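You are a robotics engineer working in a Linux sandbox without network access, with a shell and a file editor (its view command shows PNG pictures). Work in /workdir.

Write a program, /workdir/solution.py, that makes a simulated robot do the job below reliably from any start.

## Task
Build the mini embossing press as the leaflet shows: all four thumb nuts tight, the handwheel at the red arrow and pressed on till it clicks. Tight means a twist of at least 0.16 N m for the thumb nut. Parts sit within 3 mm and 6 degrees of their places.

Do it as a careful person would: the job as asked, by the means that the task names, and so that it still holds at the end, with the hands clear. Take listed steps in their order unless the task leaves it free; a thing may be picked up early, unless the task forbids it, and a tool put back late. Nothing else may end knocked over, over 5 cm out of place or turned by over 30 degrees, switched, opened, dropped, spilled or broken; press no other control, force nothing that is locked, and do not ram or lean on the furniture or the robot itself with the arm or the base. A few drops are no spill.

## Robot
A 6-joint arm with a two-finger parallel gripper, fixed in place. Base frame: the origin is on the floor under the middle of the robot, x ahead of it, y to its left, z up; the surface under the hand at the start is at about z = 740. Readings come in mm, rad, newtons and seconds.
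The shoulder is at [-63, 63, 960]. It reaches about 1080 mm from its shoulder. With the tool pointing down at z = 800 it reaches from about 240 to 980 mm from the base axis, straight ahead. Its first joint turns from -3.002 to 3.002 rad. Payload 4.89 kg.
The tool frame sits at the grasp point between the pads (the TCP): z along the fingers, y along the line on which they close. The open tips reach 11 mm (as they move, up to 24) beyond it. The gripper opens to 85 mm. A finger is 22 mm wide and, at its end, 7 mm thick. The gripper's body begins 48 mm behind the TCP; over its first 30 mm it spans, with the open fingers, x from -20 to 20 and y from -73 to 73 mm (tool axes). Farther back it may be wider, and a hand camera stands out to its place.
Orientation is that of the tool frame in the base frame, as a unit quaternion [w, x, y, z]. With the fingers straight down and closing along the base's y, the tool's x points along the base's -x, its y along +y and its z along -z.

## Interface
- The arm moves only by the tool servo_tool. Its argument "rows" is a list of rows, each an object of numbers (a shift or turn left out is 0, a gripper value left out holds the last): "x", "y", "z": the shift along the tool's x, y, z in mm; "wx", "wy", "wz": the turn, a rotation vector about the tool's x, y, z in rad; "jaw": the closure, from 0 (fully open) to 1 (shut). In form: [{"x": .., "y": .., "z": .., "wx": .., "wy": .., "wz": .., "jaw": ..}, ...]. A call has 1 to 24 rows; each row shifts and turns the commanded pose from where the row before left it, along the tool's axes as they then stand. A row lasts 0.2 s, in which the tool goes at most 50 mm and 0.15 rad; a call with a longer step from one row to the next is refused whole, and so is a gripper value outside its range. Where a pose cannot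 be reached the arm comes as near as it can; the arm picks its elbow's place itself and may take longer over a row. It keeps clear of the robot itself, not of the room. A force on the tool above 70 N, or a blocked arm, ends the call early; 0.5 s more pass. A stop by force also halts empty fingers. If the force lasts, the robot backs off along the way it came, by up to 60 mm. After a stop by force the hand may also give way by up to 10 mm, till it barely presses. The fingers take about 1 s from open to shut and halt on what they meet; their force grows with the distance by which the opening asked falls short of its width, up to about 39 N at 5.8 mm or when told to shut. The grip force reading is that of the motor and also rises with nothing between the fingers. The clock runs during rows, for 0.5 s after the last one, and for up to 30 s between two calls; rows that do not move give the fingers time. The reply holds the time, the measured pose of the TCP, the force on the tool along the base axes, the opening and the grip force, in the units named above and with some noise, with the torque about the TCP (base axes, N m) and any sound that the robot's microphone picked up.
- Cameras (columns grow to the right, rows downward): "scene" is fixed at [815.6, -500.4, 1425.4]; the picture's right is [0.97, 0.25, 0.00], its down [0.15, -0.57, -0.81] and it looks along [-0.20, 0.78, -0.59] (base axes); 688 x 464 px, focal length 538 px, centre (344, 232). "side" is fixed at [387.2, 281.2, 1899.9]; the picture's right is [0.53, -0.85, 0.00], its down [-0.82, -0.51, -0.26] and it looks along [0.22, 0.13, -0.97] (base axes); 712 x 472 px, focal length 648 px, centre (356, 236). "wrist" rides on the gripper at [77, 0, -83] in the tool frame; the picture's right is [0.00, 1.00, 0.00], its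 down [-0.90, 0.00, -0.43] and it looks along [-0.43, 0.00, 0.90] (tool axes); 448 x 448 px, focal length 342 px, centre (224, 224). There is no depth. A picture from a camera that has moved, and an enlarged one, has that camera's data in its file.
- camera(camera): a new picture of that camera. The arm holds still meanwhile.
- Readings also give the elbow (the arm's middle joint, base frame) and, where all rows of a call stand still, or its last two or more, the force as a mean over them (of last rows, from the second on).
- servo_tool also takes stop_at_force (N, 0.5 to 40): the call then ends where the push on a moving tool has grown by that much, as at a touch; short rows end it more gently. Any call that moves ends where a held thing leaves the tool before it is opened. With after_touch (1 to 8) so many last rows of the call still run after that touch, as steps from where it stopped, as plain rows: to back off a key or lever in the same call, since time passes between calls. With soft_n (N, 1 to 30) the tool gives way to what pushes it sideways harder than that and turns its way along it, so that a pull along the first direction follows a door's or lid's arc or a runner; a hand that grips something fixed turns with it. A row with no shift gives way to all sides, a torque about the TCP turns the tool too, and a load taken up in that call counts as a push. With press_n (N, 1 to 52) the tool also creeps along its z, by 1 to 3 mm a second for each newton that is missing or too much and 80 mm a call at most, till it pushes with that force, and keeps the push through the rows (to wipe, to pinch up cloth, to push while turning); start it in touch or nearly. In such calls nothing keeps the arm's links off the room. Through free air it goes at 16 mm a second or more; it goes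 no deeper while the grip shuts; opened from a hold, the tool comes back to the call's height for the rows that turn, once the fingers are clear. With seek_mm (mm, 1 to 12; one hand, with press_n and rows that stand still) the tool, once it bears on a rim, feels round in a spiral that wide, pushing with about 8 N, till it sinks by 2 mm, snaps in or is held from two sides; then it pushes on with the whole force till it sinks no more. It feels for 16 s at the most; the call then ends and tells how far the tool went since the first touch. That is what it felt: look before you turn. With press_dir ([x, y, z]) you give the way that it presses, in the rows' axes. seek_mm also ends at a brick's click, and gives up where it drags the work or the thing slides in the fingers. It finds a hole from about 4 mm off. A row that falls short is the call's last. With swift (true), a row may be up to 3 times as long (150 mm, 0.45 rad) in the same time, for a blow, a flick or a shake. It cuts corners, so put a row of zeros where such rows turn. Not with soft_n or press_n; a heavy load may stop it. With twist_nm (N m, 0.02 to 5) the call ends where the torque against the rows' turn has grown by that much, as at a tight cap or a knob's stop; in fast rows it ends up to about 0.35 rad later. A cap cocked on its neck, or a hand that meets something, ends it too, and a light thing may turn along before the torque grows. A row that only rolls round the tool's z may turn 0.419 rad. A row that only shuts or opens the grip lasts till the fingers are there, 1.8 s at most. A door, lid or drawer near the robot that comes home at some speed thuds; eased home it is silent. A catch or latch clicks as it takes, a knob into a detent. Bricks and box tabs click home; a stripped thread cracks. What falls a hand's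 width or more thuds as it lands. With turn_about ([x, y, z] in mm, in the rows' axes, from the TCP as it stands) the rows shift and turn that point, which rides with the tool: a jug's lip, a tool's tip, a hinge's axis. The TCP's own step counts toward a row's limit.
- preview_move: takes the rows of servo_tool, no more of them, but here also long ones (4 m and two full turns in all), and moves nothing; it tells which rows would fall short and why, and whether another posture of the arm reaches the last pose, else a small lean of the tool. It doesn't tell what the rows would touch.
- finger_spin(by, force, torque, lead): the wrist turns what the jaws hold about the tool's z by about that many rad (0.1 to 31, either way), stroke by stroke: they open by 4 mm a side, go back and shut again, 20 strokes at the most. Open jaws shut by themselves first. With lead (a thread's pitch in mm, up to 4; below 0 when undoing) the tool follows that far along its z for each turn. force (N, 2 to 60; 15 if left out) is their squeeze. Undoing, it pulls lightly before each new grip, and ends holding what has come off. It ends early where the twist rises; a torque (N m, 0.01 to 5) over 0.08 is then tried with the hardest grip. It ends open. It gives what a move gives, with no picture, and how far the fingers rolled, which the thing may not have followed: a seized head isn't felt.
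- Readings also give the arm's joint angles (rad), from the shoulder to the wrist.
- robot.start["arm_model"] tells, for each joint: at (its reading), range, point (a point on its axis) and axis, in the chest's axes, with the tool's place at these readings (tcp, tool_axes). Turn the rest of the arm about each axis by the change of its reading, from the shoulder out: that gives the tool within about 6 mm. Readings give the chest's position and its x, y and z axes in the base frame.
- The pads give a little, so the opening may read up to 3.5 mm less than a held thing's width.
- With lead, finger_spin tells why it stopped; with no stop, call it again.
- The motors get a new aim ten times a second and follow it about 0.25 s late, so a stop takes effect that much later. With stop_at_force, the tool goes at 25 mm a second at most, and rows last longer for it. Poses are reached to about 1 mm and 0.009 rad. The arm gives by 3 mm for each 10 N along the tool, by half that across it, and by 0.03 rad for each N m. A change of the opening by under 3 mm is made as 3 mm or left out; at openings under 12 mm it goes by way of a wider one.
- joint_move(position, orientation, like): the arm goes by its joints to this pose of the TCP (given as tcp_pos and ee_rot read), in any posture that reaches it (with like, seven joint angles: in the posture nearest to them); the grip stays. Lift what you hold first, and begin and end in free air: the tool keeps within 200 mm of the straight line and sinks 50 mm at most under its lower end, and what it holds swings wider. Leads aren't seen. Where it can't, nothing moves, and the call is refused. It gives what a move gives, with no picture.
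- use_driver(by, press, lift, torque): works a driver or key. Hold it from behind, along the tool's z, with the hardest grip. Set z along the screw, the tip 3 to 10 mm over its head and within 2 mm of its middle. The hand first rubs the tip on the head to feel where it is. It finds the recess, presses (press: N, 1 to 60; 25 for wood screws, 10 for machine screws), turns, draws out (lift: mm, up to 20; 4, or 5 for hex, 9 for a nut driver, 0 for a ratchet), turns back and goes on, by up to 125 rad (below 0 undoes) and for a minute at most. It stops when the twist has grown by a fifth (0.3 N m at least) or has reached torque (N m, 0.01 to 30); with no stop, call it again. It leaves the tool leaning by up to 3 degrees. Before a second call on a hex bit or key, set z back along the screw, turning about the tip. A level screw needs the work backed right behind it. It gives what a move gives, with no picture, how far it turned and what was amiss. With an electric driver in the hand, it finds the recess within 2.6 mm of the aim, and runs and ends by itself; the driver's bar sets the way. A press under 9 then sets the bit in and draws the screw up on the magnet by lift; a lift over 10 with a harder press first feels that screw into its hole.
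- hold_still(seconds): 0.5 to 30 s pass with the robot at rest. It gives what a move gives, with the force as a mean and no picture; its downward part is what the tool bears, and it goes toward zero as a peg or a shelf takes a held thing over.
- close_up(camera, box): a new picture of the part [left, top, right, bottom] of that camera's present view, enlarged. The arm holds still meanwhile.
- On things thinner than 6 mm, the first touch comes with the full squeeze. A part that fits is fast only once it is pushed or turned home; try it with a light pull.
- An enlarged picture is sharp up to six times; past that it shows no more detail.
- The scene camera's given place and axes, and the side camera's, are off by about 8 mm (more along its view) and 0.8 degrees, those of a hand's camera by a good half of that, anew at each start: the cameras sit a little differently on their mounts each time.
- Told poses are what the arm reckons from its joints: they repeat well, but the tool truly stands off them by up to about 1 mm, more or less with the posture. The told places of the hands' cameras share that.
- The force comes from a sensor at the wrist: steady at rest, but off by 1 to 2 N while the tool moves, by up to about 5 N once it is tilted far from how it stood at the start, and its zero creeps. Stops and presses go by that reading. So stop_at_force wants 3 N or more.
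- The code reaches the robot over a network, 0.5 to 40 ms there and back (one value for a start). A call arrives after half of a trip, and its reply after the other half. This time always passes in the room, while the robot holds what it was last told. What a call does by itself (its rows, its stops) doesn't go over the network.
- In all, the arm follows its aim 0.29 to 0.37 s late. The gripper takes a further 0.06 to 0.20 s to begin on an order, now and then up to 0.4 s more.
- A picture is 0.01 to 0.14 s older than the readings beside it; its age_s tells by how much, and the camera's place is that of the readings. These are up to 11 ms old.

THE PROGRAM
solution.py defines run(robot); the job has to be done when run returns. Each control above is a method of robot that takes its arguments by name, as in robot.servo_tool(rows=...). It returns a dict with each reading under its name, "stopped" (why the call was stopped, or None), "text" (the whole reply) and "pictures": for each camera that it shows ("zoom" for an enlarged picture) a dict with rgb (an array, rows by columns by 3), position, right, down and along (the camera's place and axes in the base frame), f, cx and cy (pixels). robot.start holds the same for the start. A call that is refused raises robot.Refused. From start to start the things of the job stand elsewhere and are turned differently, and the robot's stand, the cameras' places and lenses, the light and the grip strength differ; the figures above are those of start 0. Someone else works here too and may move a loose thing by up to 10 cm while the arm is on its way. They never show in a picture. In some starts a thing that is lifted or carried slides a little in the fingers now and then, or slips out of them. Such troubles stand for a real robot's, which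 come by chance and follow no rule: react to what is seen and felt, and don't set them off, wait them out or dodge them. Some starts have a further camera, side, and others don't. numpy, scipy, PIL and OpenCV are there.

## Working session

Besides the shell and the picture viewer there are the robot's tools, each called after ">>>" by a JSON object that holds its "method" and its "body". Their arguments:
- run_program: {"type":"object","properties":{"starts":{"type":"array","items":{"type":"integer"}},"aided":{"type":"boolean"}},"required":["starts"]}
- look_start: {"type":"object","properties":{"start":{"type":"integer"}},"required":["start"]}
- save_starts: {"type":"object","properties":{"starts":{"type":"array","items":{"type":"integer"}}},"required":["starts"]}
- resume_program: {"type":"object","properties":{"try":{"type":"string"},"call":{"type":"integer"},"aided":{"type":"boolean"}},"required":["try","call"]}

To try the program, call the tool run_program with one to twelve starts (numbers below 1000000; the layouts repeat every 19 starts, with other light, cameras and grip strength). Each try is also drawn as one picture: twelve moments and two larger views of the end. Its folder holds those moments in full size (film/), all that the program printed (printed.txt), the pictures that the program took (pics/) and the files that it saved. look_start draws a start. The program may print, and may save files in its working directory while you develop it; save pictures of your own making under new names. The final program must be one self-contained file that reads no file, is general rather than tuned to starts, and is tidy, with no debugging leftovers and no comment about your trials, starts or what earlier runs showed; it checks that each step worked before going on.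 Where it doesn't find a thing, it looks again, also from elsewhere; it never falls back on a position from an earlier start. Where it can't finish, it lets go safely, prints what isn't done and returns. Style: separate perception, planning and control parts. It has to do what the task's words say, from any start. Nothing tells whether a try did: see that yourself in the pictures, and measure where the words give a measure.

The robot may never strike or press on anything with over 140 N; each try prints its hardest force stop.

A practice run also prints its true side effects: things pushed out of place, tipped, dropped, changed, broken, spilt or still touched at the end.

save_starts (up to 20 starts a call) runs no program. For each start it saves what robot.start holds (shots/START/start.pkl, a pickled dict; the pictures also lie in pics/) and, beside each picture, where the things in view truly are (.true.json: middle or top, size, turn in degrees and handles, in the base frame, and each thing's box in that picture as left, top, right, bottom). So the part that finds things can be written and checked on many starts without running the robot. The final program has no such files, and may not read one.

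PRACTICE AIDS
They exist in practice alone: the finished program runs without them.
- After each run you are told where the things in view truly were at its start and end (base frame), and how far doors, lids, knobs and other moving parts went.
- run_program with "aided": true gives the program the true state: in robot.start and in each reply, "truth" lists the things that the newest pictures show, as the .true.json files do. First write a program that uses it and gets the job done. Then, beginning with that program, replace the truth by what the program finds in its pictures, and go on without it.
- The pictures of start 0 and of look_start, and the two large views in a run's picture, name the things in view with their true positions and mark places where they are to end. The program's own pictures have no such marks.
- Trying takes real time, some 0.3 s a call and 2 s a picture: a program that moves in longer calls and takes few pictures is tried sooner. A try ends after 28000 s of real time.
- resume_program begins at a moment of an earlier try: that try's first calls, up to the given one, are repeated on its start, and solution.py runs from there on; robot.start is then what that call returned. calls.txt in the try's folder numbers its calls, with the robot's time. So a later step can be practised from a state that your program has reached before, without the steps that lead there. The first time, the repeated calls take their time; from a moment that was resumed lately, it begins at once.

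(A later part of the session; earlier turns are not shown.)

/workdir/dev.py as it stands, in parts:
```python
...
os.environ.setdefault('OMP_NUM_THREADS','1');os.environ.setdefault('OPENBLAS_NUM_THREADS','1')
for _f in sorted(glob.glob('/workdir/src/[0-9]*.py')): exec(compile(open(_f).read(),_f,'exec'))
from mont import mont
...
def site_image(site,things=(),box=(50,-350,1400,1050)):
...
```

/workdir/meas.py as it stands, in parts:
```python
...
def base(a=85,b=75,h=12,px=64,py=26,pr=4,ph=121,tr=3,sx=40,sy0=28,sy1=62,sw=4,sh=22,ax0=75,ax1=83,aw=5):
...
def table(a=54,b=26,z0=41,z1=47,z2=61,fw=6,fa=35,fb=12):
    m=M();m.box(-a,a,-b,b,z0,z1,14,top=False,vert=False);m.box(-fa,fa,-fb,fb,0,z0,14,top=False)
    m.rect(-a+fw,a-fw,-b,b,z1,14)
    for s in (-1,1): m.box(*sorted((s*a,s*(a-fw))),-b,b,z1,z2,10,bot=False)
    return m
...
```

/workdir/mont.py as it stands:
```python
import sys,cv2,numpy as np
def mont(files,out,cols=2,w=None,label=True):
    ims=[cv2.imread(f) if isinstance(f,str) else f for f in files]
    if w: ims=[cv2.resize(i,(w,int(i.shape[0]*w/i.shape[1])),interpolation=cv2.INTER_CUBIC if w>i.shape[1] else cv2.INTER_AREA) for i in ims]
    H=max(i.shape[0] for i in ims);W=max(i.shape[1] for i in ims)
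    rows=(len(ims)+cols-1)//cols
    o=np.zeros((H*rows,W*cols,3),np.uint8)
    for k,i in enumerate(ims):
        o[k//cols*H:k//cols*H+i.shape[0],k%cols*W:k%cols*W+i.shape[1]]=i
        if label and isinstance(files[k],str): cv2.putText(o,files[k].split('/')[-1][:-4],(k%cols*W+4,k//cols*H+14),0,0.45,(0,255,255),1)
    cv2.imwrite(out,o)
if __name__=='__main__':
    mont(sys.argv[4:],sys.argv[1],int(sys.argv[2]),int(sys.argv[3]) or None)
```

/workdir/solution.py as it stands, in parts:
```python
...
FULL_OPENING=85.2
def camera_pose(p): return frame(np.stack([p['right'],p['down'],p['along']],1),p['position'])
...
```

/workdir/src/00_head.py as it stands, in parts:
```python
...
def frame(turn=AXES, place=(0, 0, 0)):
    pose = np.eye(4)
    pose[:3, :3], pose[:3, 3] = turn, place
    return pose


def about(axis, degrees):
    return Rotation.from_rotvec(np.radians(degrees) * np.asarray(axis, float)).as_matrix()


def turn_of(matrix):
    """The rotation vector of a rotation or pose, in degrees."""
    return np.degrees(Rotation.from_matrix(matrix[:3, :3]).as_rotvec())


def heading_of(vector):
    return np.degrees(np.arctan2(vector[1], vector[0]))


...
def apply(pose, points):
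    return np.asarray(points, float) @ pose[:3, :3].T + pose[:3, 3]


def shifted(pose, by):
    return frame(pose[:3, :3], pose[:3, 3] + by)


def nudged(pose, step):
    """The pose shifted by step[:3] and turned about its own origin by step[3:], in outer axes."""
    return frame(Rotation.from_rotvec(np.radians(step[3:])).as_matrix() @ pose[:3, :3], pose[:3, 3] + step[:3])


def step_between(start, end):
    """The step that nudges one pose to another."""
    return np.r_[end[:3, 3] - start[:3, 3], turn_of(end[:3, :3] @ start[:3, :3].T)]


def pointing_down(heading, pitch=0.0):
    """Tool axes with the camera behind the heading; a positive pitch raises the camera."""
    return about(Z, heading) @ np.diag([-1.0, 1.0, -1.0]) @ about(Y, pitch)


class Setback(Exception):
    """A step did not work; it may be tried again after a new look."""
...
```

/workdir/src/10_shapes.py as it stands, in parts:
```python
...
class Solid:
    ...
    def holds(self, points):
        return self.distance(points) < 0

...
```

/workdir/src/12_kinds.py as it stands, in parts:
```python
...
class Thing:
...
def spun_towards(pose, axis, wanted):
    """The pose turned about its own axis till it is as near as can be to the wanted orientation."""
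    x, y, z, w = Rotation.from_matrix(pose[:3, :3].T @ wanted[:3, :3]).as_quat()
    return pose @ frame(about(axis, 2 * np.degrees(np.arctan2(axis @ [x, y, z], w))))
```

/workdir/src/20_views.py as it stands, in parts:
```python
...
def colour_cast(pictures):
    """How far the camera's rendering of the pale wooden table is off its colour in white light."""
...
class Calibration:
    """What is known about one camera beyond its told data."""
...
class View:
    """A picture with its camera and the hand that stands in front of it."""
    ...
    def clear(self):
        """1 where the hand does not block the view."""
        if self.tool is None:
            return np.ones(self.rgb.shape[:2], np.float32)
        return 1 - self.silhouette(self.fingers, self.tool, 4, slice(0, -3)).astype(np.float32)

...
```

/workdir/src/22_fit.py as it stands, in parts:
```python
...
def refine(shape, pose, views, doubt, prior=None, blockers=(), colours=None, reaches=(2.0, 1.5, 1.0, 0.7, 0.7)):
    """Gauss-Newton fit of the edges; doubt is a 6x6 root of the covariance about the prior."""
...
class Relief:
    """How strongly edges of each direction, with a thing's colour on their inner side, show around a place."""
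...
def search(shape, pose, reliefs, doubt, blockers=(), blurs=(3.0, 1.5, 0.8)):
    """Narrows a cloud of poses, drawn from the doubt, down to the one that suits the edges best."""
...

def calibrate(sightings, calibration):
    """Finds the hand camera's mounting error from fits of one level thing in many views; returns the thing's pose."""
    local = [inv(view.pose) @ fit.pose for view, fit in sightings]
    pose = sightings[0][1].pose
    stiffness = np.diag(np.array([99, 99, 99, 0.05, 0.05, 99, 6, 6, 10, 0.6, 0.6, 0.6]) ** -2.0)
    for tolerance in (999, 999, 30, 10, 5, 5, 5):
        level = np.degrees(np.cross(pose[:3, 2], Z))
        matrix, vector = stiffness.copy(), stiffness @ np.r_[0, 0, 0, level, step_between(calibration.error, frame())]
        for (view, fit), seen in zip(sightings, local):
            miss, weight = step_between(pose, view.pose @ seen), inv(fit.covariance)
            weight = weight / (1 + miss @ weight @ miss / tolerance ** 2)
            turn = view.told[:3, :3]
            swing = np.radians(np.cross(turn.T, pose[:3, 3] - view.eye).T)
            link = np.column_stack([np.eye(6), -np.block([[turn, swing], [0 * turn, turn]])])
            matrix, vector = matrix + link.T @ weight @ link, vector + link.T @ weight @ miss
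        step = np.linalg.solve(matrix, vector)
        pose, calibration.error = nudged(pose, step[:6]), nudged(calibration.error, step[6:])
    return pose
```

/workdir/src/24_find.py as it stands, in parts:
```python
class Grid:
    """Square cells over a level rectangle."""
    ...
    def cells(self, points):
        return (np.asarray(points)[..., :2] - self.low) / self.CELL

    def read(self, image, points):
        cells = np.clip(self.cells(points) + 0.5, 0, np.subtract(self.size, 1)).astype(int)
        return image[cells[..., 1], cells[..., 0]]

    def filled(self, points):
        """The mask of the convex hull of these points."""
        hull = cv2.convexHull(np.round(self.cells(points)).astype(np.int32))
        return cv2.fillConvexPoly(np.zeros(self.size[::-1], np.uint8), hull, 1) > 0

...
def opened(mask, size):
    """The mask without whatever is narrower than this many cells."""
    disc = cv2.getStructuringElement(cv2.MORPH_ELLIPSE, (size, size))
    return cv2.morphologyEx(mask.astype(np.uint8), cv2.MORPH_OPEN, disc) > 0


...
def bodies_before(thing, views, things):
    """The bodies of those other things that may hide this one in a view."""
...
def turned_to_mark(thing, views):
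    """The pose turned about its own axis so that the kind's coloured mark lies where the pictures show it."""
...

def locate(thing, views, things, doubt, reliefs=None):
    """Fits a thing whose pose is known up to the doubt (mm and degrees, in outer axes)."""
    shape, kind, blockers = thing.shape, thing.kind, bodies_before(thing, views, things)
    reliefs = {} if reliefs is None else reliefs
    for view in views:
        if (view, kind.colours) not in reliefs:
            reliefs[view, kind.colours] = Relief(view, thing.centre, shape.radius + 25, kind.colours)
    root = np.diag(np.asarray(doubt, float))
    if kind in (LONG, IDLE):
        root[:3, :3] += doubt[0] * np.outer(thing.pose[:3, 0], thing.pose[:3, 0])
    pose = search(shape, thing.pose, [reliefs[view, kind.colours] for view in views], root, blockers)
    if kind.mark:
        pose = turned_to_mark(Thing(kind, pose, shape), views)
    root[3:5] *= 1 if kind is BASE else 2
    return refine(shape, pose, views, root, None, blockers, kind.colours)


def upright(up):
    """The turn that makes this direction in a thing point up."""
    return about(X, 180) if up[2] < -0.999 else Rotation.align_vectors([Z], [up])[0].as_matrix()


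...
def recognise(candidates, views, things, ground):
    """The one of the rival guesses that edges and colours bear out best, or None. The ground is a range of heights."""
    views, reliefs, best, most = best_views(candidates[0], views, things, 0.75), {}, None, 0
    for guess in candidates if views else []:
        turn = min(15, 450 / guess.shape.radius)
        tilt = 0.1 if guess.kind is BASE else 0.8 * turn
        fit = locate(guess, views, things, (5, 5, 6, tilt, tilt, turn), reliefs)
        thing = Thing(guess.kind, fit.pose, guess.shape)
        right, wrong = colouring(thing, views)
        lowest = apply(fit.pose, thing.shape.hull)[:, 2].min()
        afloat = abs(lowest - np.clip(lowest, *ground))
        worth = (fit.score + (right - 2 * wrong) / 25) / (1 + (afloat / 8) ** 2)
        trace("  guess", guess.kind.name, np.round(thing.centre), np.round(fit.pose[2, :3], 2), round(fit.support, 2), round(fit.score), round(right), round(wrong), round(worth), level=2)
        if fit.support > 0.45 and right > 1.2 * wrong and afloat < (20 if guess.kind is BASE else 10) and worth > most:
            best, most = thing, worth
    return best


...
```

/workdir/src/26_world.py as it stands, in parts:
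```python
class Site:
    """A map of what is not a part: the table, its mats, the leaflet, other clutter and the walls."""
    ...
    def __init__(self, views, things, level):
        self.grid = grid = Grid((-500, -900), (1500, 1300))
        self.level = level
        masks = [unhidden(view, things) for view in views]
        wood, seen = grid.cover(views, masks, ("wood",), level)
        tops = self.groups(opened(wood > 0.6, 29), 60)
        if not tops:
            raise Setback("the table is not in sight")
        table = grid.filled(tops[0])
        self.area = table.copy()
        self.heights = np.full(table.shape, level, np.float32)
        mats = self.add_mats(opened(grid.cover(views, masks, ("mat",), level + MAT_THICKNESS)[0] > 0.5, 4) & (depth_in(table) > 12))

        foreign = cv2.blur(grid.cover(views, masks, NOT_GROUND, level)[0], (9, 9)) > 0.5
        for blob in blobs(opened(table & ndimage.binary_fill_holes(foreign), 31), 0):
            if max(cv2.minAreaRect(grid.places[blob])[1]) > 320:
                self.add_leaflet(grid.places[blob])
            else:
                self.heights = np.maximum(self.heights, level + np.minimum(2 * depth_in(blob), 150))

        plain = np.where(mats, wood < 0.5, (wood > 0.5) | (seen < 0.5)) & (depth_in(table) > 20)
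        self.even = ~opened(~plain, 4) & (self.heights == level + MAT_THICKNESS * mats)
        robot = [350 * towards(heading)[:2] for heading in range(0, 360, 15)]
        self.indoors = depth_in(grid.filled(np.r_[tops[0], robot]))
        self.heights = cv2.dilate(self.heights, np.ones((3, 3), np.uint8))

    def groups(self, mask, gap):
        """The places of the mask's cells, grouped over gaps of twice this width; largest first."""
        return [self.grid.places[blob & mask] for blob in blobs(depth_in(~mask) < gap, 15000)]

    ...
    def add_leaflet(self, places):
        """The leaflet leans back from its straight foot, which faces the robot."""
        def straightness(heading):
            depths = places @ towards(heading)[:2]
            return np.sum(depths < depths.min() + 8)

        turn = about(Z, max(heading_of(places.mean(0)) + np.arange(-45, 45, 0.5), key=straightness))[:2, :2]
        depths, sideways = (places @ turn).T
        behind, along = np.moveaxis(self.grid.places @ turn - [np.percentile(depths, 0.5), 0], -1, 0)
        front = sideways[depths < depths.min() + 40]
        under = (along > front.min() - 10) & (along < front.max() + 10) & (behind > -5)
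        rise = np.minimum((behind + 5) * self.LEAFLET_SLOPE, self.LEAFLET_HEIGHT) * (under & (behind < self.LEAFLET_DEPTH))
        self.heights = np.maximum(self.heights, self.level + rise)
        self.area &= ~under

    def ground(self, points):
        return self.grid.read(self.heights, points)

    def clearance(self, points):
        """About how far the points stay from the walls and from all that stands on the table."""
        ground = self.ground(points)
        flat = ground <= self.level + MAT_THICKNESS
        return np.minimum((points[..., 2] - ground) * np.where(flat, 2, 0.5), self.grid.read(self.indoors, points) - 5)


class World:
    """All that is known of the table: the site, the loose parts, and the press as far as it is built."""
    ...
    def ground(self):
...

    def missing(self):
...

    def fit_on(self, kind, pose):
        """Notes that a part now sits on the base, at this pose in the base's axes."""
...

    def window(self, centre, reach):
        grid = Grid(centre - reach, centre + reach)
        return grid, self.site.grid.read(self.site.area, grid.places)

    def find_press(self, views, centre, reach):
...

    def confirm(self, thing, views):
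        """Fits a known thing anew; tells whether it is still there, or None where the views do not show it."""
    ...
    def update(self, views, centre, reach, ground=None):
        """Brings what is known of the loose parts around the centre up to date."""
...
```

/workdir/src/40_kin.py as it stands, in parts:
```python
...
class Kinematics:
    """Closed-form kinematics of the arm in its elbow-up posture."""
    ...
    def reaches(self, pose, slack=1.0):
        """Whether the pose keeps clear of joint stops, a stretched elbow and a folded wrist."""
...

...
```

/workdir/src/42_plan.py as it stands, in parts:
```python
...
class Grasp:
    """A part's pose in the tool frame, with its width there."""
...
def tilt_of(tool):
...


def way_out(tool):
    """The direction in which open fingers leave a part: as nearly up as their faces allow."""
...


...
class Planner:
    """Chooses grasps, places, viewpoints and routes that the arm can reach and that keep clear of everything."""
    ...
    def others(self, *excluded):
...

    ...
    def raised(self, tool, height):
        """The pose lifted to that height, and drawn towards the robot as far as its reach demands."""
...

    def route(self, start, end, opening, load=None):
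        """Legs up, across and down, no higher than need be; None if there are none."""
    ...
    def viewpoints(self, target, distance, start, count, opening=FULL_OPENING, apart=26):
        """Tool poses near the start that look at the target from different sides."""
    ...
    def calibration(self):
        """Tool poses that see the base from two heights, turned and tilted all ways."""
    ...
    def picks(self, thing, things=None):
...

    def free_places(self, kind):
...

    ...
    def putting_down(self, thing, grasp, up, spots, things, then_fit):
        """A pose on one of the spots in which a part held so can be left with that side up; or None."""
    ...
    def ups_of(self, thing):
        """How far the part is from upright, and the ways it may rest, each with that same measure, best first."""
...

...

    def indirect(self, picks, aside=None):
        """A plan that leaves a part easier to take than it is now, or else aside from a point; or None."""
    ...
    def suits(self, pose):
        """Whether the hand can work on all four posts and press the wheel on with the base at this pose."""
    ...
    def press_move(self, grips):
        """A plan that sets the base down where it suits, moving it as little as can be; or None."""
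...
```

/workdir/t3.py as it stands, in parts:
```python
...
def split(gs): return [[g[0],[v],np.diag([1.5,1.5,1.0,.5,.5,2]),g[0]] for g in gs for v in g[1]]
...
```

```bash
cd /workdir; python - <<'E'
s=open('src/24_find.py').read()
a=s.index('def locate('); b=s.index('def upright(')
s=s[:a]+'''def locate(thing, views, things, doubt, axes=AXES, reliefs=None):
    """Fits a thing whose pose is known up to the doubt: mm along, and degrees about, these axes."""
    shape, kind, blockers = thing.shape, thing.kind, bodies_before(thing, views, things)
    reliefs = {} if reliefs is None else reliefs
    for view in views:
        if (view, kind.colours) not in reliefs:
            reliefs[view, kind.colours] = Relief(view, thing.centre, shape.radius + 10 + 3 * max(doubt[:3]), kind.colours)
    root = np.kron(np.eye(2), axes) * doubt
    pose = search(shape, thing.pose, [reliefs[view, kind.colours] for view in views], root, blockers)
    if kind.mark and doubt[5] > 3:
        pose = turned_to_mark(Thing(kind, pose, shape), views)
    prior = thing.pose if kind.axis is None else spun_towards(thing.pose, kind.axis, pose)
    return refine(shape, pose, views, root, prior if norm(turn_of(prior @ inv(pose))) < 90 else pose, blockers, kind.colours)


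'''+s[b:]
s=s.replace("(5, 5, 6, tilt, tilt, turn), reliefs)","(*[max(5, guess.shape.radius / 11)] * 2, 6, tilt, tilt, turn), reliefs=reliefs)")
open('src/24_find.py','w').write(s)
s=open('src/26_world.py').read()
s=s.replace("self.area &= ~under","self.area &= ~ndimage.binary_dilation(under, iterations=4)")
open('src/26_world.py','w').write(s)
E
cat > src/50_arm.py <<'E'
# ======================================================================================
# Control
# ======================================================================================

class Arm:
    """Moves the tool and the fingers, and keeps track of the commanded pose."""

    def __init__(self, robot):
        self.robot, self.reading = robot, robot.start
        self.aim, self.doubt = self.pose, 1.0
        self.sounds = []

    @property
    def pose(self):
        w, x, y, z = self.reading["ee_rot"]
        return frame(Rotation.from_quat([x, y, z, w]).as_matrix(), self.reading["tcp_pos"])

    @property
    def width(self):
        return self.reading["width"]

    @property
    def force(self):
        return np.array(self.reading.get("mean force", self.reading["wrist_force"]))

    def take(self, reply):
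        self.reading = reply
        self.sounds += [line for line in reply["text"].splitlines() if line.startswith("heard")]
        if reply["stopped"] or "out of reach" in reply["text"]:
            trace("   stop:", reply["stopped"] or "reach", np.round(self.pose[:3, 3], 1), np.round(self.force, 1), self.width)
            self.aim, self.doubt = self.pose, 0.6
            if "left the tool" in str(reply["stopped"]):
                raise Setback("the part slipped out of the fingers")
            return False
        return True

    def follow(self, poses, settle=2, **options):
        """Runs through the poses, one row each, and settles there; tells whether it got to the last."""
        poses = list(poses) + [poses[-1]] * settle
        for first in range(0, len(poses), 24):
            rows = []
            for pose in poses[first:first + 24]:
                step = inv(self.aim) @ pose
                rows.append(dict(zip(("x", "y", "z", "wx", "wy", "wz"),
                                     map(float, np.r_[step[:3, 3], np.radians(turn_of(step))]))))
                self.aim, self.doubt = pose, self.doubt + 0.005 * norm(step[:3, 3])
            if not self.take(self.robot.servo_tool(rows=rows, **options)):
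                return False
        return True

    def trust_reading(self):
        """In free air: blends the measured pose into the tracked command."""
        gain = self.doubt ** 2 / (self.doubt ** 2 + 0.3 ** 2)
        self.aim = frame(self.aim[:3, :3] if self.doubt < 0.8 else self.pose[:3, :3],
                         self.aim[:3, 3] + gain * (self.pose[:3, 3] - self.aim[:3, 3]))
        self.doubt = max(0.15, self.doubt * np.sqrt(1 - gain))

    def line(self, goal, stride=25.0, **options):
        """Goes straight to the goal in rows of about that stride."""
        step = step_between(self.aim, goal)
        count = int(max(1, norm(step[:3]) / stride, np.ceil(norm(step[3:]) / 8)))
        return self.follow([nudged(self.aim, step * (k + 1) / count) for k in range(count)], **options)

    def hone(self, goal, way):
        """Comes to the goal finely. The motors ignore very small changes, so each try starts a little way back."""
        for _ in range(4):
            away = nudged(goal, np.r_[1.4 * way, 0.8 * way])
            self.line(away, settle=0) if norm(step_between(self.aim, away)) > 6 else None
            self.follow([away, away, goal])
            miss = step_between(self.pose, goal)
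            self.aim = nudged(self.aim, -0.6 * miss)
            if norm(np.cross(miss[:3], way)) < 0.25 and norm(miss[3:]) < 0.2:
                break
        self.doubt = 0.15

    def grip(self, width):
        """Sets the opening; a width of zero grips with the full force."""
        self.take(self.robot.servo_tool(rows=[{"jaw": float(np.clip(1 - width / FULL_OPENING, 0, 1))}]))

    def spin(self, **options):
        self.take(self.robot.finger_spin(**options))
        self.aim, self.doubt = self.pose, 0.6
        return self.reading["text"]


class Eyes:
    """Takes pictures with the hand's camera."""

    def __init__(self, robot, arm):
        self.robot, self.arm = robot, arm
        self.first = robot.start["pictures"]["wrist"]
        self.mount = inv(arm.pose) @ camera_pose(self.first)
        self.calibration = Calibration()

    def view(self, picture):
        return View(picture, self.calibration, camera_pose(picture) @ inv(self.mount), self.arm.width)

    def picture(self):
        return self.robot.camera(camera="wrist")["pictures"]["wrist"]

    def look(self):
        return self.view(self.picture())

    def look_closely(self, centre, radius):
        """An enlarged view of the ball around the centre."""
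        local = apply(inv(self.arm.pose @ self.mount @ self.calibration.error), centre)
        size, focal = len(self.first["rgb"]), self.first["f"]
        half = np.clip(focal * radius / local[2], size / 12, size / 2)
        middle = np.clip(local[:2] / local[2] * focal + size / 2, half, size - half)
        box = [int(edge) for edge in (*(middle - half), *(middle + half))]
        return self.view(self.robot.close_up(camera="wrist", box=box)["pictures"]["zoom"])

    def overview(self):
        """The views of the fixed cameras at the start."""
        pictures = [picture for name, picture in self.robot.start["pictures"].items() if name != "wrist"]
        return [View(picture, Calibration(cast=colour_cast([picture]))) for picture in pictures]
E
cat > src/60_job.py <<'E'
class Builder:
    """The skills of the job: going places, looking, picking, fitting and letting go."""

    def __init__(self, robot):
        self.arm, self.world = Arm(robot), World()
        self.eyes = Eyes(robot, self.arm)
        self.planner = Planner(Kinematics(robot.start), self.world, self.eyes.mount)
        self.load, self.grasp = None, None

    def go(self, goal, stride=45.0):
        legs = self.planner.route(self.arm.aim, goal, self.arm.width, self.load)
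        if legs is None:
            raise Setback("no free route")
        for start, end in legs:
            if not self.arm.follow(self.planner.leg(start, end, stride), 2 * (end is goal)):
                raise Setback("the arm was stopped on its way")
        self.arm.trust_reading()

    def views_from(self, tools, look=None):
        views = []
        for tool in tools:
            try:
                self.go(tool)
                views.append((look or self.eyes.look)())
            except Setback as setback:
                trace("  viewpoint skipped:", setback)
        return views

    # Getting to know the table

    def survey(self, shift=0.0):
        self.arm.grip(FULL_OPENING)
        views = self.views_from(self.planner.survey(shift))
        if len(views) < 3:
            raise Setback("too few views of the table")
        return views

    def calibrate(self):
        """Measures the hand camera's mounting, the base's pose and the table's height."""
        press, sightings = self.world.press, []
        for tool in self.planner.calibration():
            for view in self.views_from([tool], lambda: self.eyes.look_closely(apply(press.pose, 50 * Z), 135)):
                spread = 1.0 if len(sightings) < 5 else 0.4
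                fit = locate(press, [view], [], spread * np.array([8, 8, 8, 1, 1, 2]))
                fit = refine(press.shape, fit.pose, [view], np.diag([9.0, 9, 9, 3, 3, 3]), reaches=(1.0, 0.7, 0.7))
                trace("  sighting", np.round(step_between(press.pose, fit.pose), 1), round(fit.support, 2), level=2)
                if fit.support > 0.6:
                    sightings.append((view, fit))
                    press.pose = calibrate(sightings, self.eyes.calibration) if len(sightings) > 1 else press.pose
        if len(sightings) < 6:
            raise Setback("the base was not seen well enough")
        press.pose = turned_to_mark(press, [view for view, _ in sightings])
        trace("calibrated", len(sightings), np.round(step_between(frame(), self.eyes.calibration.error), 2), np.round(press.pose[:3, 3], 1), round(heading_of(press.pose[:, 0]), 1))

    def explore(self, shift):
        """Maps the table, calibrates the camera on the base, and finds the parts."""
        world = self.world
        world.site = Site(self.eyes.overview(), [], TABLE_HEIGHT)
        views = self.survey(shift)
        self.eyes.calibration.cast = colour_cast([{"rgb": view.rgb} for view in views])
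        world.site = Site(views, [], TABLE_HEIGHT)
        if not world.find_press(views, *world.site.extent):
            raise Setback("the base is not in sight")
        self.calibrate()
        world.site = Site(views, world.things, world.press.pose[2, 3])
        world.update(views, *world.site.extent)
        world.site = Site(views, world.things, world.site.level)
        trace("found", len(world.loose), "missing", [kind.name for kind in world.missing()])

    def inspect(self, centre, reach=130, distance=235, count=2, ground=None, forget=None):
        """Looks at a place from several sides and updates what is known there."""
        self.arm.grip(FULL_OPENING) if self.arm.width < 80 else None
        tools = self.planner.viewpoints(centre, distance, self.arm.aim, count)
        views = self.views_from(tools or self.planner.viewpoints(centre, distance + 110, self.arm.aim, count))
        self.world.loose = [thing for thing in self.world.loose if thing is not forget or not views]
        self.world.update(views, centre, reach, ground)

    def seek(self, kind, near, effort):
        """Looks for a part that is not where it was: around a place, on the press, then all over the table."""
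        world = self.world
        searches = [lambda: self.inspect(near, 260, 380, 3)] if near is not None else []
        searches += [lambda: self.search_press(), lambda: world.update(self.survey(5.0 * (effort % 3 - 1)), *world.site.extent)]
        for search_for_it in searches:
            if not any(thing.kind is kind for thing in world.loose):
                search_for_it()

    def search_press(self):
        press = self.world.press
        self.arm.grip(FULL_OPENING)
        views = self.views_from(self.planner.viewpoints(press.centre, 300, self.arm.aim, 3, apart=35))
        for height in range(0, 121, 20):
            self.world.update(views, press.centre, 170, press.pose[2, 3] + height + np.array([-10, 10]))

    # Picking

    def recheck(self, thing):
        """Makes sure from close by that the thing is still where it was."""
        view = self.eyes.look()
        turn = min(5, 120 / thing.shape.radius)
        tilt = 0.05 if thing.kind is BASE else turn
        fit = locate(thing, [view], self.world.things, (1.5, 1.5, 1, tilt, tilt, turn))
        moved = step_between(thing.pose, fit.pose)
        trace("  recheck", np.round(moved, 1), round(fit.support, 2))
        if fit.support < 0.4 or norm(moved[:3]) > 4:
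            raise Setback(f"the {thing.kind.name} is not where it was")
        thing.pose = fit.pose if thing.kind.axis is None or thing.kind.axis is Z else spun_towards(fit.pose, X, thing.pose)

    def pick(self, pick):
        arm, thing, way = self.arm, pick.thing, way_out(pick.tool)
        self.go(shifted(pick.tool, 55 * way))
        arm.grip(pick.opening)
        try:
            self.recheck(thing)
            if not arm.line(pick.tool, 4.5, stop_at_force=5):
                raise Setback(f"the fingers met something on the way to the {thing.kind.name}")
            self.recheck(thing)
            arm.grip(0)
            trace("  width", arm.width, "of", pick.grasp.width)
            if not -4 < arm.width - pick.grasp.width < 1.5:
                arm.grip(pick.opening)
                raise Setback(f"the {thing.kind.name} is not between the pads")
        except Setback:
            arm.line(shifted(arm.aim, 55 * way))
            raise
        self.grasp, self.load = pick.grasp, Thing(thing.kind, pick.grasp.hold, thing.shape)
        self.world.loose = self.planner.others(thing, self.world.press)
        if thing.kind is not BASE:
            arm.line(shifted(arm.aim, 8 * way), 2.5, settle=0)
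            arm.line(shifted(arm.aim, 42 * way), 12)
            self.measure_load(self.eyes.look())

    def measure_load(self, view):
        """Finds how the part lies in the fingers now."""
        load, kind = self.load, self.load.kind
        if self.arm.width < self.grasp.width - 5:
            raise Setback(f"the {kind.name} is no longer in the fingers")
        held = Thing(kind, view.tool @ load.pose, load.shape)
        for doubt in ((1.5, 0.5, 1.5, 1, 3, 1), (6, 1, 6, 3, 18, 3)):
            fit = locate(held, [view], self.world.things, doubt, view.tool[:3, :3])
            if fit.support > 0.55:
                break
        hold = inv(view.tool) @ fit.pose
        hold = hold if kind.axis is None else spun_towards(hold, kind.axis, load.pose)
        trace("  hold", np.round(step_between(load.pose, hold), 2), round(fit.support, 2))
        if fit.support < 0.4:
            raise Setback(f"the {kind.name} is not seen in the fingers")
        load.pose = hold
        return Thing(kind, fit.pose, load.shape)

    # Putting down

    def let_go(self, way, gap):
        self.load = None
        self.arm.grip(min(self.grasp.width + 2 * gap, FULL_OPENING))
        self.arm.line(shifted(self.arm.aim, 16 * way), 4, settle=0)
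        self.arm.line(shifted(self.arm.aim, 40 * way), 14)

    def put_down(self, pose):
        """Sets the held part on the table at that pose."""
        arm, load = self.arm, self.load
        self.go(shifted(pose, 30 * Z) @ inv(load.pose), 30)
        self.measure_load(self.eyes.look())
        tool = pose @ inv(load.pose)
        arm.line(shifted(tool, 10 * Z), 5)
        arm.line(shifted(tool, -3 * Z), 1.3, stop_at_force=3.5)
        self.world.loose.append(Thing(load.kind, arm.pose @ load.pose))
        self.let_go(way_out(tool), 5)

    def move_press(self, plan):
        """Lifts the base just clear of all around it and sets it down in its new place."""
        arm, world, press = self.arm, self.world, self.world.press
        self.pick(plan.pick)
        start, end = arm.aim, plan.goal @ inv(self.load.pose)
        for lift in (7, 18, 50, 85, 120):
            legs = [shifted(start, lift * Z), shifted(end, lift * Z)]
            if self.planner.clearance(self.planner.leg(*legs, 10), arm.width, world.loose, self.load, 0) > 5:
                break
        try:
            arm.line(legs[0], 3)
            poses = [legs[0]] + self.planner.leg(*legs, 10)
            arm.follow([nudged(a, step_between(a, b) * t) for a, b in zip(poses, poses[1:]) for t in (0.5, 1)])
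            arm.line(shifted(end, 5 * Z), 5)
            arm.line(shifted(end, -8 * Z), 1.3, stop_at_force=15)
        finally:
            moved = step_between(press.pose, arm.pose @ self.load.pose)
            press.pose = nudged(press.pose, moved * [1, 1, 0, 0, 0, 1])
            self.let_go(way_out(end), 6)

    # Fitting

    def align(self, goal):
        """From one picture of both the held part and the base: the tool pose that has the part at its goal."""
        view, press = self.eyes.look(), self.world.press
        held = self.measure_load(view)
        for doubt in ((1, 1, 0.5, 0.06, 0.06, 0.4), (6, 6, 0.5, 0.06, 0.06, 4)):
            fit = locate(press, [view], self.world.loose + [held], doubt)
            if fit.support > 0.55:
                break
        trace("  base", np.round(step_between(press.pose, fit.pose), 2), round(fit.support, 2))
        if fit.support < 0.4:
            raise Setback("the base is not where it was")
        press.pose = frame(about(Z, heading_of(fit.pose[:, 0])), fit.pose[:3, 3])
        tool = fit.pose @ goal @ inv(self.load.pose)
        if not self.planner.kinematics.reaches(tool, 0) or norm(step_between(self.grasp.hold, self.load.pose)[3:]) > 25:
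            raise Setback(f"the {held.kind.name} has shifted too far in the fingers")
        return tool

    def slide(self, tool, way, seat, force):
        """Pushes along the way till the force or the seat stops it; returns how far from the seat it is."""
        arm = self.arm
        start, end = (arm.aim[:3, 3] - tool[:3, 3]) @ way, seat.let_go - (0 if seat.way is Z and 0 < seat.let_go < 7 else 2.5)
        distances = [start]
        while distances[-1] > end + 0.6:
            distances.append(distances[-1] - (3.0 if end + 9 < distances[-1] < seat.meets - 17 else 1.25))
        arm.follow([shifted(tool, distance * way) for distance in distances[1:]], stop_at_force=force)
        return (arm.pose[:3, 3] - tool[:3, 3]) @ way - seat.let_go

    def insert(self, goal):
        """Brings the held part to its goal on the base."""
        arm, kind, seat = self.arm, self.load.kind, self.load.kind.seat
        way = self.world.press.pose[:3, :3] @ seat.way
        self.go(shifted(self.world.press.pose @ goal @ inv(self.load.pose), (seat.looked_at + 25) * way), 32)
        tool = self.align(goal)
        for _ in range(3):
            arm.line(shifted(tool, seat.looked_at * way), 6)
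            arm.trust_reading()
            before, tool = tool, self.align(goal)
            if norm(step_between(before, tool)) < 1.5:
                break
        sideways = np.linalg.svd(way[None])[2][1:]
        distance, free_force = seat.meets + 4, arm.force
        for attempt, offset in enumerate([(0, 0), (0, 0), (1, 0), (-1, 0), (0, 1), (0, -1), (1, 1), (-1, -1), (1, -1), (-1, 1)]):
            aim = shifted(tool, 0.6 * np.array(offset) @ sideways)
            arm.hone(shifted(aim, distance * way), way)
            arm.sounds.clear()
            short = self.slide(aim, way, seat, 13 if kind is WHEEL else 6)
            trace("  slide", attempt, "short", round(short, 1), "force", np.round(arm.force - free_force, 1), "off", np.round(step_between(aim, arm.pose), 2), arm.sounds)
            if short < 1.5:
                return
            distance = seat.let_go + short + 3
            arm.line(shifted(arm.aim, 3 * way), 1.4)
            tool = self.align(goal)
        arm.line(shifted(arm.aim, (seat.looked_at + 10 - distance) * way), 3)
        raise Setback(f"the {kind.name} does not go on")

    def tighten(self, post):
        """Runs the nut on that post down till it is tight."""
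        arm = self.arm
        arm.grip(self.grasp.width + 8)
        self.load = None
        arm.hone(frame(pointing_down(heading_of(-arm.aim[:, 0])), np.r_[post[:2], arm.pose[2, 3] + 0.3]), Z)
        for _ in range(5):
            report = arm.spin(by=15, force=15, torque=0.25, lead=1.25)
            trace("  spin", arm.reading.get("fingers rolled"), round(arm.pose[2, 3], 1), arm.reading["stopped"], report[-150:].replace("\n", " "))
            if "twist" in str(arm.reading["stopped"]):
                return True
        return False

    def sits(self, kind, goal):
        """Looks whether a part sits at its goal; returns its pose in the base's axes, or None."""
        world = self.world
        views = [self.eyes.look()]
        for more in (True, False):
            part = Thing(kind, world.press.pose @ goal)
            world.loose.append(part)
            world.confirm(world.press, views)
            world.loose.remove(part)
            part.pose = world.press.pose @ goal
            fit = locate(part, views, world.things, (1.5, 1.5, 1.5, 1.5, 1.5, 8 if kind is NUT else 1.5))
            pose = inv(world.press.pose) @ fit.pose
            miss = step_between(goal, pose if kind.axis is None else spun_towards(pose, kind.axis, goal))
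            trace("  sits", np.round(miss, 1), round(fit.support, 2))
            if fit.support > 0.45 and norm(miss[:3]) < 2.2 and abs(miss[:3] @ kind.seat.way) < 1.5 and norm(miss[3:]) < 4:
                return pose
            if more:
                self.arm.grip(FULL_OPENING)
                views = self.views_from(self.planner.viewpoints(part.centre, 220, self.arm.aim, 2))
        return None

    def fit(self, goal):
        kind, world = self.load.kind, self.world
        self.insert(goal)
        tight = kind is not NUT or self.tighten((world.press.pose @ goal)[:3, 3])
        way = world.press.pose[:3, :3] @ kind.seat.way
        self.let_go(way, 7 if kind is NUT else 3.5)
        pose = self.sits(kind, goal)
        if pose is None or not tight:
            raise Setback(f"the {kind.name} does not sit as it should")
        world.fit_on(kind, pose)


# ======================================================================================
# The job
# ======================================================================================

def get_ready(builder):
    for shift in (0.0, 8.0, -5.0):
        try:
            return builder.explore(shift)
        except Setback as setback:
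            print(f"Looking again: {setback}.")
    raise Setback("the table could not be made out")


def make_room_for_wheel(builder, grips):
    """Turns and shifts the base if the hand could not press the wheel on where it stands."""
    world, planner = builder.world, builder.planner
    if not planner.suits(world.press.pose):
        builder.inspect(world.press.centre, 220, 330)
        plan = planner.press_move(grips)
        if plan is None:
            raise Setback("there is no better place for the base")
        trace("moving the base by", np.round(step_between(world.press.pose, plan.goal)))
        try:
            builder.move_press(plan)
        finally:
            builder.inspect(world.press.centre, 220, 330)


def advance(builder, kind, attempt, last_seen):
    """Makes one move towards fitting a part of this kind."""
    world, planner = builder.world, builder.planner
    if not any(thing.kind is kind for thing in world.loose):
        builder.seek(kind, last_seen, attempt)
    candidates = [thing for thing in world.loose if thing.kind is kind]
    if not candidates:
        raise Setback(f"no {kind.name} is in sight")
    thing = min(candidates, key=lambda thing: norm(thing.centre - world.press.centre) + 100 * bool(attempt % 2) * np.cos(thing.centre[0]))
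    for _ in range(3):
        centre, name = thing.centre, thing.kind
        lowest = apply(thing.pose, thing.shape.hull)[:, 2].min()
        builder.inspect(centre, forget=thing, ground=(world.ground[0], max(world.ground[1], lowest)))
        near = [other for other in world.loose if other.kind is name and norm(other.centre - centre) < 130]
        if not near:
            raise Lost(f"the {name.name} is not where it was", centre)
        thing = min(near, key=lambda other: norm(other.centre - centre))
        plan = planner.plan(thing) if thing.kind is kind else planner.indirect(planner.picks(thing), centre)
        if plan is None:
            raise Setback(f"there is no way to take the {thing.kind.name}")
        if plan.pick.thing is thing:
            break
        thing = plan.pick.thing
    trace(thing.kind.name, np.round(thing.centre), np.round(thing.pose[2, :3], 2), "tilt", round(tilt_of(plan.pick.tool)), "w", plan.pick.grasp.width, round(plan.pick.opening), "cost", round(plan.cost, 1), "fit" if plan.fitted else "put", np.round(plan.goal[:3, 3]))
    builder.pick(plan.pick)
    builder.fit(plan.goal) if plan.fitted else builder.put_down(plan.goal)


class Lost(Setback):
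    def __init__(self, text, place):
        super().__init__(text)
        self.place = place


def recover(builder):
    """After a setback: puts down what the hand still holds. Returns where a lost part should be looked for."""
    arm, load, planner = builder.arm, builder.load, builder.planner
    place = np.r_[arm.pose[:2, 3], builder.world.site.level]
    if load is not None and arm.width > builder.grasp.width - 5:
        held, things = Thing(load.kind, arm.pose @ load.pose), builder.world.things
        spots = planner.spots(load.shape, held.centre, things)[:25]
        for _, up in planner.ups_of(held)[1]:
            pose = planner.putting_down(held, Grasp(load.pose, builder.grasp.width), up, spots, things, 0)
            if pose is not None:
                builder.put_down(pose)
                return pose[:3, 3]
    builder.load = None
    arm.line(planner.raised(arm.aim, builder.world.site.level + 200))
    return place


def build(builder):
    world = builder.world
    get_ready(builder)
    if globals().get("STOP_AFTER") == "explore":
        return
    make_room_for_wheel(builder, BASE.grips)
    for kind in ORDER:
        setbacks, last_seen = 0, None
        while builder.planner.free_places(kind):
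            try:
                advance(builder, kind, setbacks, last_seen)
            except Setback as setback:
                print(f"Setback: {setback}.")
                setbacks += 1
                last_seen = recover(builder)
                last_seen = getattr(setback, "place", last_seen)
                if setbacks > 5:
                    raise Setback(f"the {kind.name} could not be fitted")
        trace("==", kind.name, "done at", builder.arm.reading["clock"])


def run(robot):
    builder = Builder(robot)
    try:
        build(builder)
        print("The press is built.")
    except Setback as setback:
        print(f"Stopped: {setback}.")
E
python - <<'E'
s=open('/workdir/src/26_world.py').read()
s=s.replace("        self.area = table.copy()\n","        low, high = tops[0].min(0), tops[0].max(0)\n        self.area, self.extent = table.copy(), ((low + high) / 2, max(high - low) / 2)\n")
s=s.replace("grid = Grid(centre - reach, centre + reach)","grid = Grid(centre[:2] - reach, centre[:2] + reach)")
open('/workdir/src/26_world.py','w').write(s)
E
cat > tail_dev.py <<'E'


# ---- development only ----
TRACE = 1
_run = run
class _Recorder:
    def __init__(self, robot):
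        self.robot, self.start, self.log = robot, robot.start, []
        self.Refused = robot.Refused
    def __getattr__(self, name):
        def call(**kw):
            reply = getattr(self.robot, name)(**kw)
            keep = dict(reply)
            keep["pictures"] = {k: dict(p, rgb=cv2.imencode(".png", np.ascontiguousarray(p["rgb"]))[1]) for k, p in reply.get("pictures", {}).items()}
            self.log.append((name, kw, keep))
            return reply
        return call
def trace(*words, level=1):
    if TRACE >= level:
        print(f"[{len(_REC.log)}]" if "_REC" in globals() else "", *words, flush=True)
def run(robot):
    import pickle, time, traceback
    global _REC
    np.set_printoptions(suppress=True, linewidth=170)
    _REC = _Recorder(robot); t0 = time.time(); c0 = time.process_time()
    try:
        _run(_REC)
    except Exception:
        print(traceback.format_exc()[-1200:])
    finally:
        pickle.dump(dict(start=dict(robot.start), log=_REC.log), open("log.pkl", "wb"))
        print("real s", round(time.time() - t0), "cpu", round(time.process_time() - c0), "calls", len(_REC.log), "pictures", sum(n in ("camera", "close_up") for n, _, _ in _REC.log))
E
cat > build.py <<'E'
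import glob,sys,re
parts=[open(f).read().strip('\n') for f in sorted(glob.glob('/workdir/src/[0-9]*.py'))]
text='\n\n\n'.join(parts)+'\n'
if 'final' in sys.argv:
    text=re.sub(r'\n\n\ndef trace\(.*?print\(\*words\)','',text,flags=re.S)
    text='\n'.join(l for l in text.split('\n') if not l.lstrip().startswith('trace('))
else:
    text+=open('/workdir/tail_dev.py').read()+''.join(a+'\n' for a in sys.argv[1:])
compile(text,'solution.py','exec')
open('/workdir/solution.py','w').write(text);print(len(text.split('\n')),'lines')
E
python build.py 'STOP_AFTER="explore"'
cat > t12.py <<'E'
from dev import *
class R: pass
ims=[]
for i in range(19):
    r=R();r.start=pickle.load(open(f'shots/{i}/start.pkl','rb'))
    b=Builder(r);b.world.site=Site(b.eyes.overview(),[],740);ps=b.planner.survey()
    im=site_image(b.world.site,box=(-400,-700,1500,1200))
    ok=[];a=b.arm.pose
    for p in ps:
        l=b.planner.route(a,p,85);ok.append(len(l) if l else None);a=p
        c=b.world.site.grid.cells(p[:3,3])-b.world.site.grid.cells((-400,-700));cv2.circle(im,(int(c[0]),len(im)-int(c[1])),8,(255,255,255),-1)
    print(i,ok);ims.append(im)
mont(ims,'v/a.png',7,270)
E
python t12.py
```

```text
2042 lines
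0 [1, 1, 1, 1, 1, 1, 1, 1, 1, 1, 1]
1 [1, 1, 1, 1, 1, 1, 1, 1, 1, 1, 1]
2 [1, 1, 1, 1, 1, 1, 1, 1, 1]
3 [1, 1, 1, 1, 1, 1, 1, 1, 1, 1, 1, 1]
4 [1, 1, 1, 1, 1, 1, 1, 1, 1, 1, 1, 1, 1]
5 [1, 1, 1, 1, 1, 1, 1, 1, 1]
6 [1, 1, 1, 1, 1, 1, 1, 1, 1, 1, 1]
7 [1, 1, 1, 1, 1, 1, 1, 1, 1, 1, 1]
8 [1, 1, 1, 1, 1, 1, 1, 1, 1, 1, 1]
9 [2, 1, 1, 1, 1, 1, 1, 1, 1]
10 [1, 1, 1, 1, 1, 1, 1, 1, 1, 1, 1]
11 [2, 1, 1, 1, 1, 1]
12 [1, 1, 1, 1, 1, 1, 1]
13 [1, 1, 1, 1, 1, 1, 1, 1, 1, 1, 1]
14 [1, 1, 1, 1, 1, 1, 1, 1, 1, 1, 1]
15 [1, 1, 1, 1, 1, 1, 1, 1, 1, 1, 1]
16 [1, 1, 1, 1, 1, 1, 1, 1, 1, 1, 1]
17 [1, 1, 1, 1, 1, 1, 1]
18 [1, 1, 1, 1, 1, 1, 1, 1, 1, 1, 1]
```

View /workdir/v/a.png

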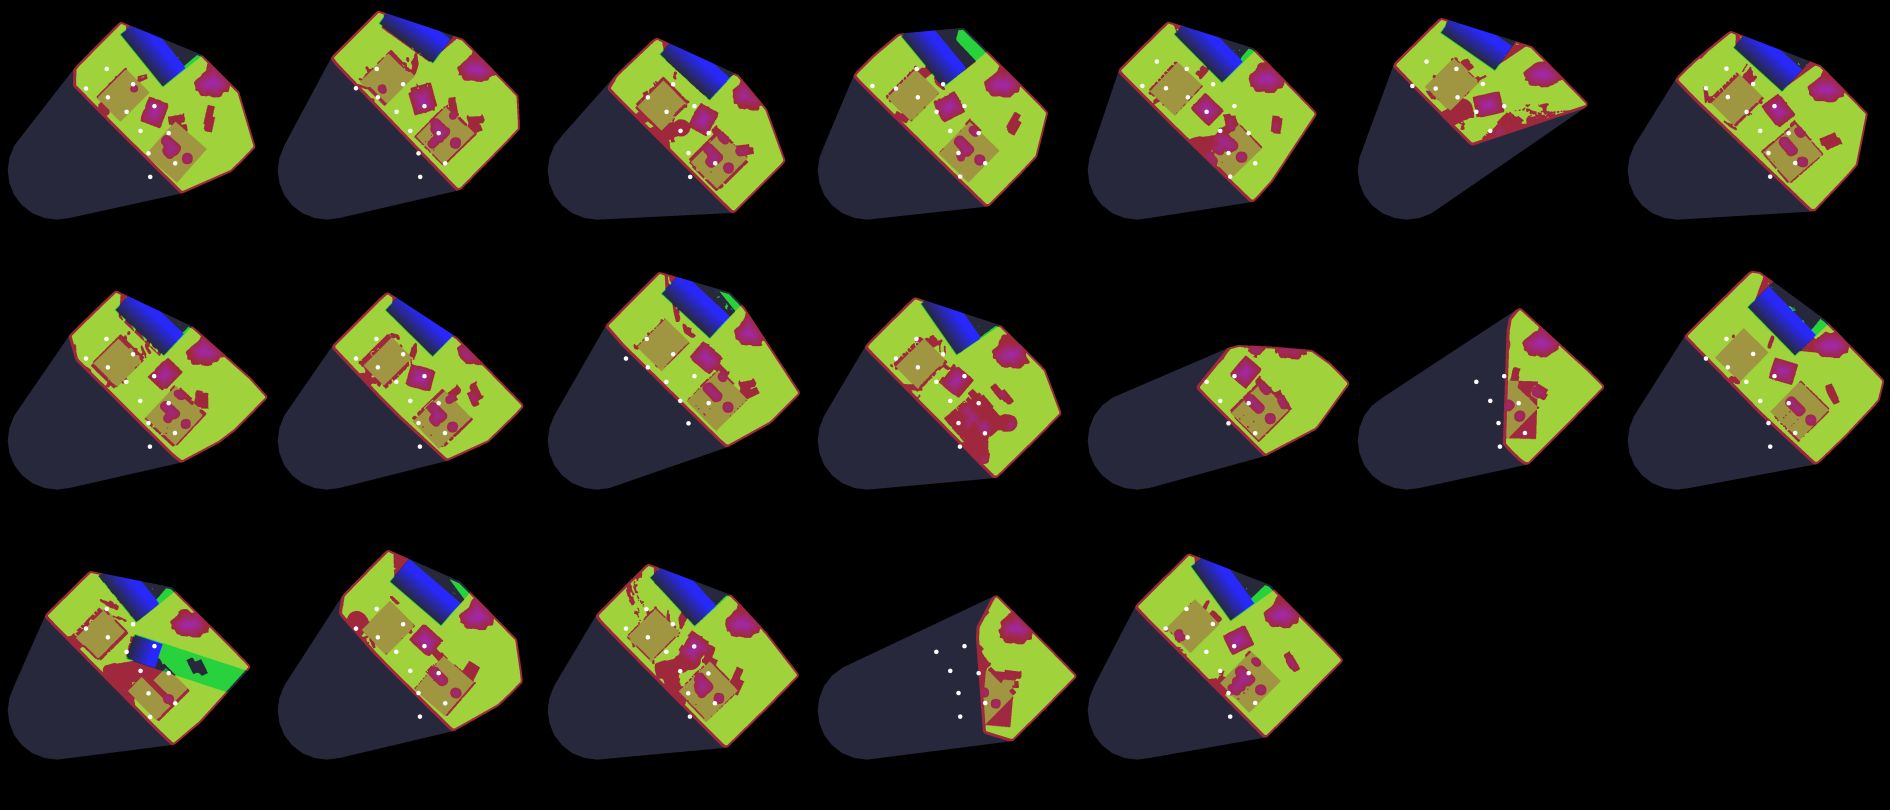

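```bash
cd /workdir; python - <<'E'
s=open('src/26_world.py').read()
s=s.replace("tops = self.groups(opened(wood > 0.6, 29), 60)","tops = self.groups(opened(wood > (0.6 if len(views) > 2 else 0.4), 29), 10)")
s=s.replace('''        table = grid.filled(tops[0])
        low, high = tops[0].min(0), tops[0].max(0)
''','''        top = np.concatenate(tops)
        table, low, high = grid.filled(top), top.min(0), top.max(0)
''').replace("np.r_[tops[0], robot]","np.r_[top, robot]")
open('src/26_world.py','w').write(s)
s=open('t12.py').read()
s=s.replace("    print(i,ok);ims.append(im)","""    for drop in (0,1):
        if drop:
            r.start['pictures'].pop('side',None);b.world.site=Site(b.eyes.overview(),[],740);ps=b.planner.survey()
        print(i,len(ps),'wall',round(min(min((p[:3,3]+k*p[:3,0])@[.707,-.707,0]+424 for k in (0,100)) for p in ps)),'az',round(min(heading_of(p[:3,3]) for p in ps)),round(max(heading_of(p[:3,3]) for p in ps)),end=' | ')
    print();ims.append(im)""")
open('t12.py','w').write(s)
E
python t12.py; python build.py 'STOP_AFTER="explore"'
```

```text
0 11 wall 159 az -4 71 | 0 9 wall 159 az 11 71 | 
1 11 wall 159 az -4 71 | 1 9 wall 159 az 11 71 | 
2 10 wall 164 az -4 64 | 2 7 wall 312 az 11 55 | 
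3 12 wall 30 az -4 86 | 3 10 wall 30 az 11 86 | 
4 13 wall -21 az -4 86 | 4 12 wall -21 az -4 86 | 
5 13 wall -21 az -4 86 | 5 12 wall -21 az -4 80 | 
6 11 wall 158 az -4 71 | 6 10 wall 158 az 4 71 | 
7 11 wall 159 az -4 71 | 7 10 wall 159 az 4 71 | 
8 11 wall 159 az -4 71 | 8 9 wall 159 az 11 71 | 
9 9 wall 159 az 11 71 | 9 9 wall 159 az 11 71 | 
10 11 wall 159 az -4 71 | 10 9 wall 159 az 11 71 | 
11 10 wall 159 az 4 71 | 11 9 wall 159 az 11 71 | 
12 12 wall 29 az -4 86 | 12 10 wall 29 az 11 86 | 
13 11 wall 159 az -4 71 | 13 11 wall 159 az -4 71 | 
14 12 wall 30 az -4 86 | 14 12 wall 30 az -4 86 | 
15 11 wall 159 az -4 71 | 15 9 wall 159 az 11 71 | 
16 11 wall 160 az -4 71 | 16 9 wall 160 az 11 71 | 
17 11 wall 158 az -4 71 | 17 10 wall 158 az 4 71 | 
18 11 wall 158 az -4 71 | 18 9 wall 158 az 11 71 | 
2042 lines
```

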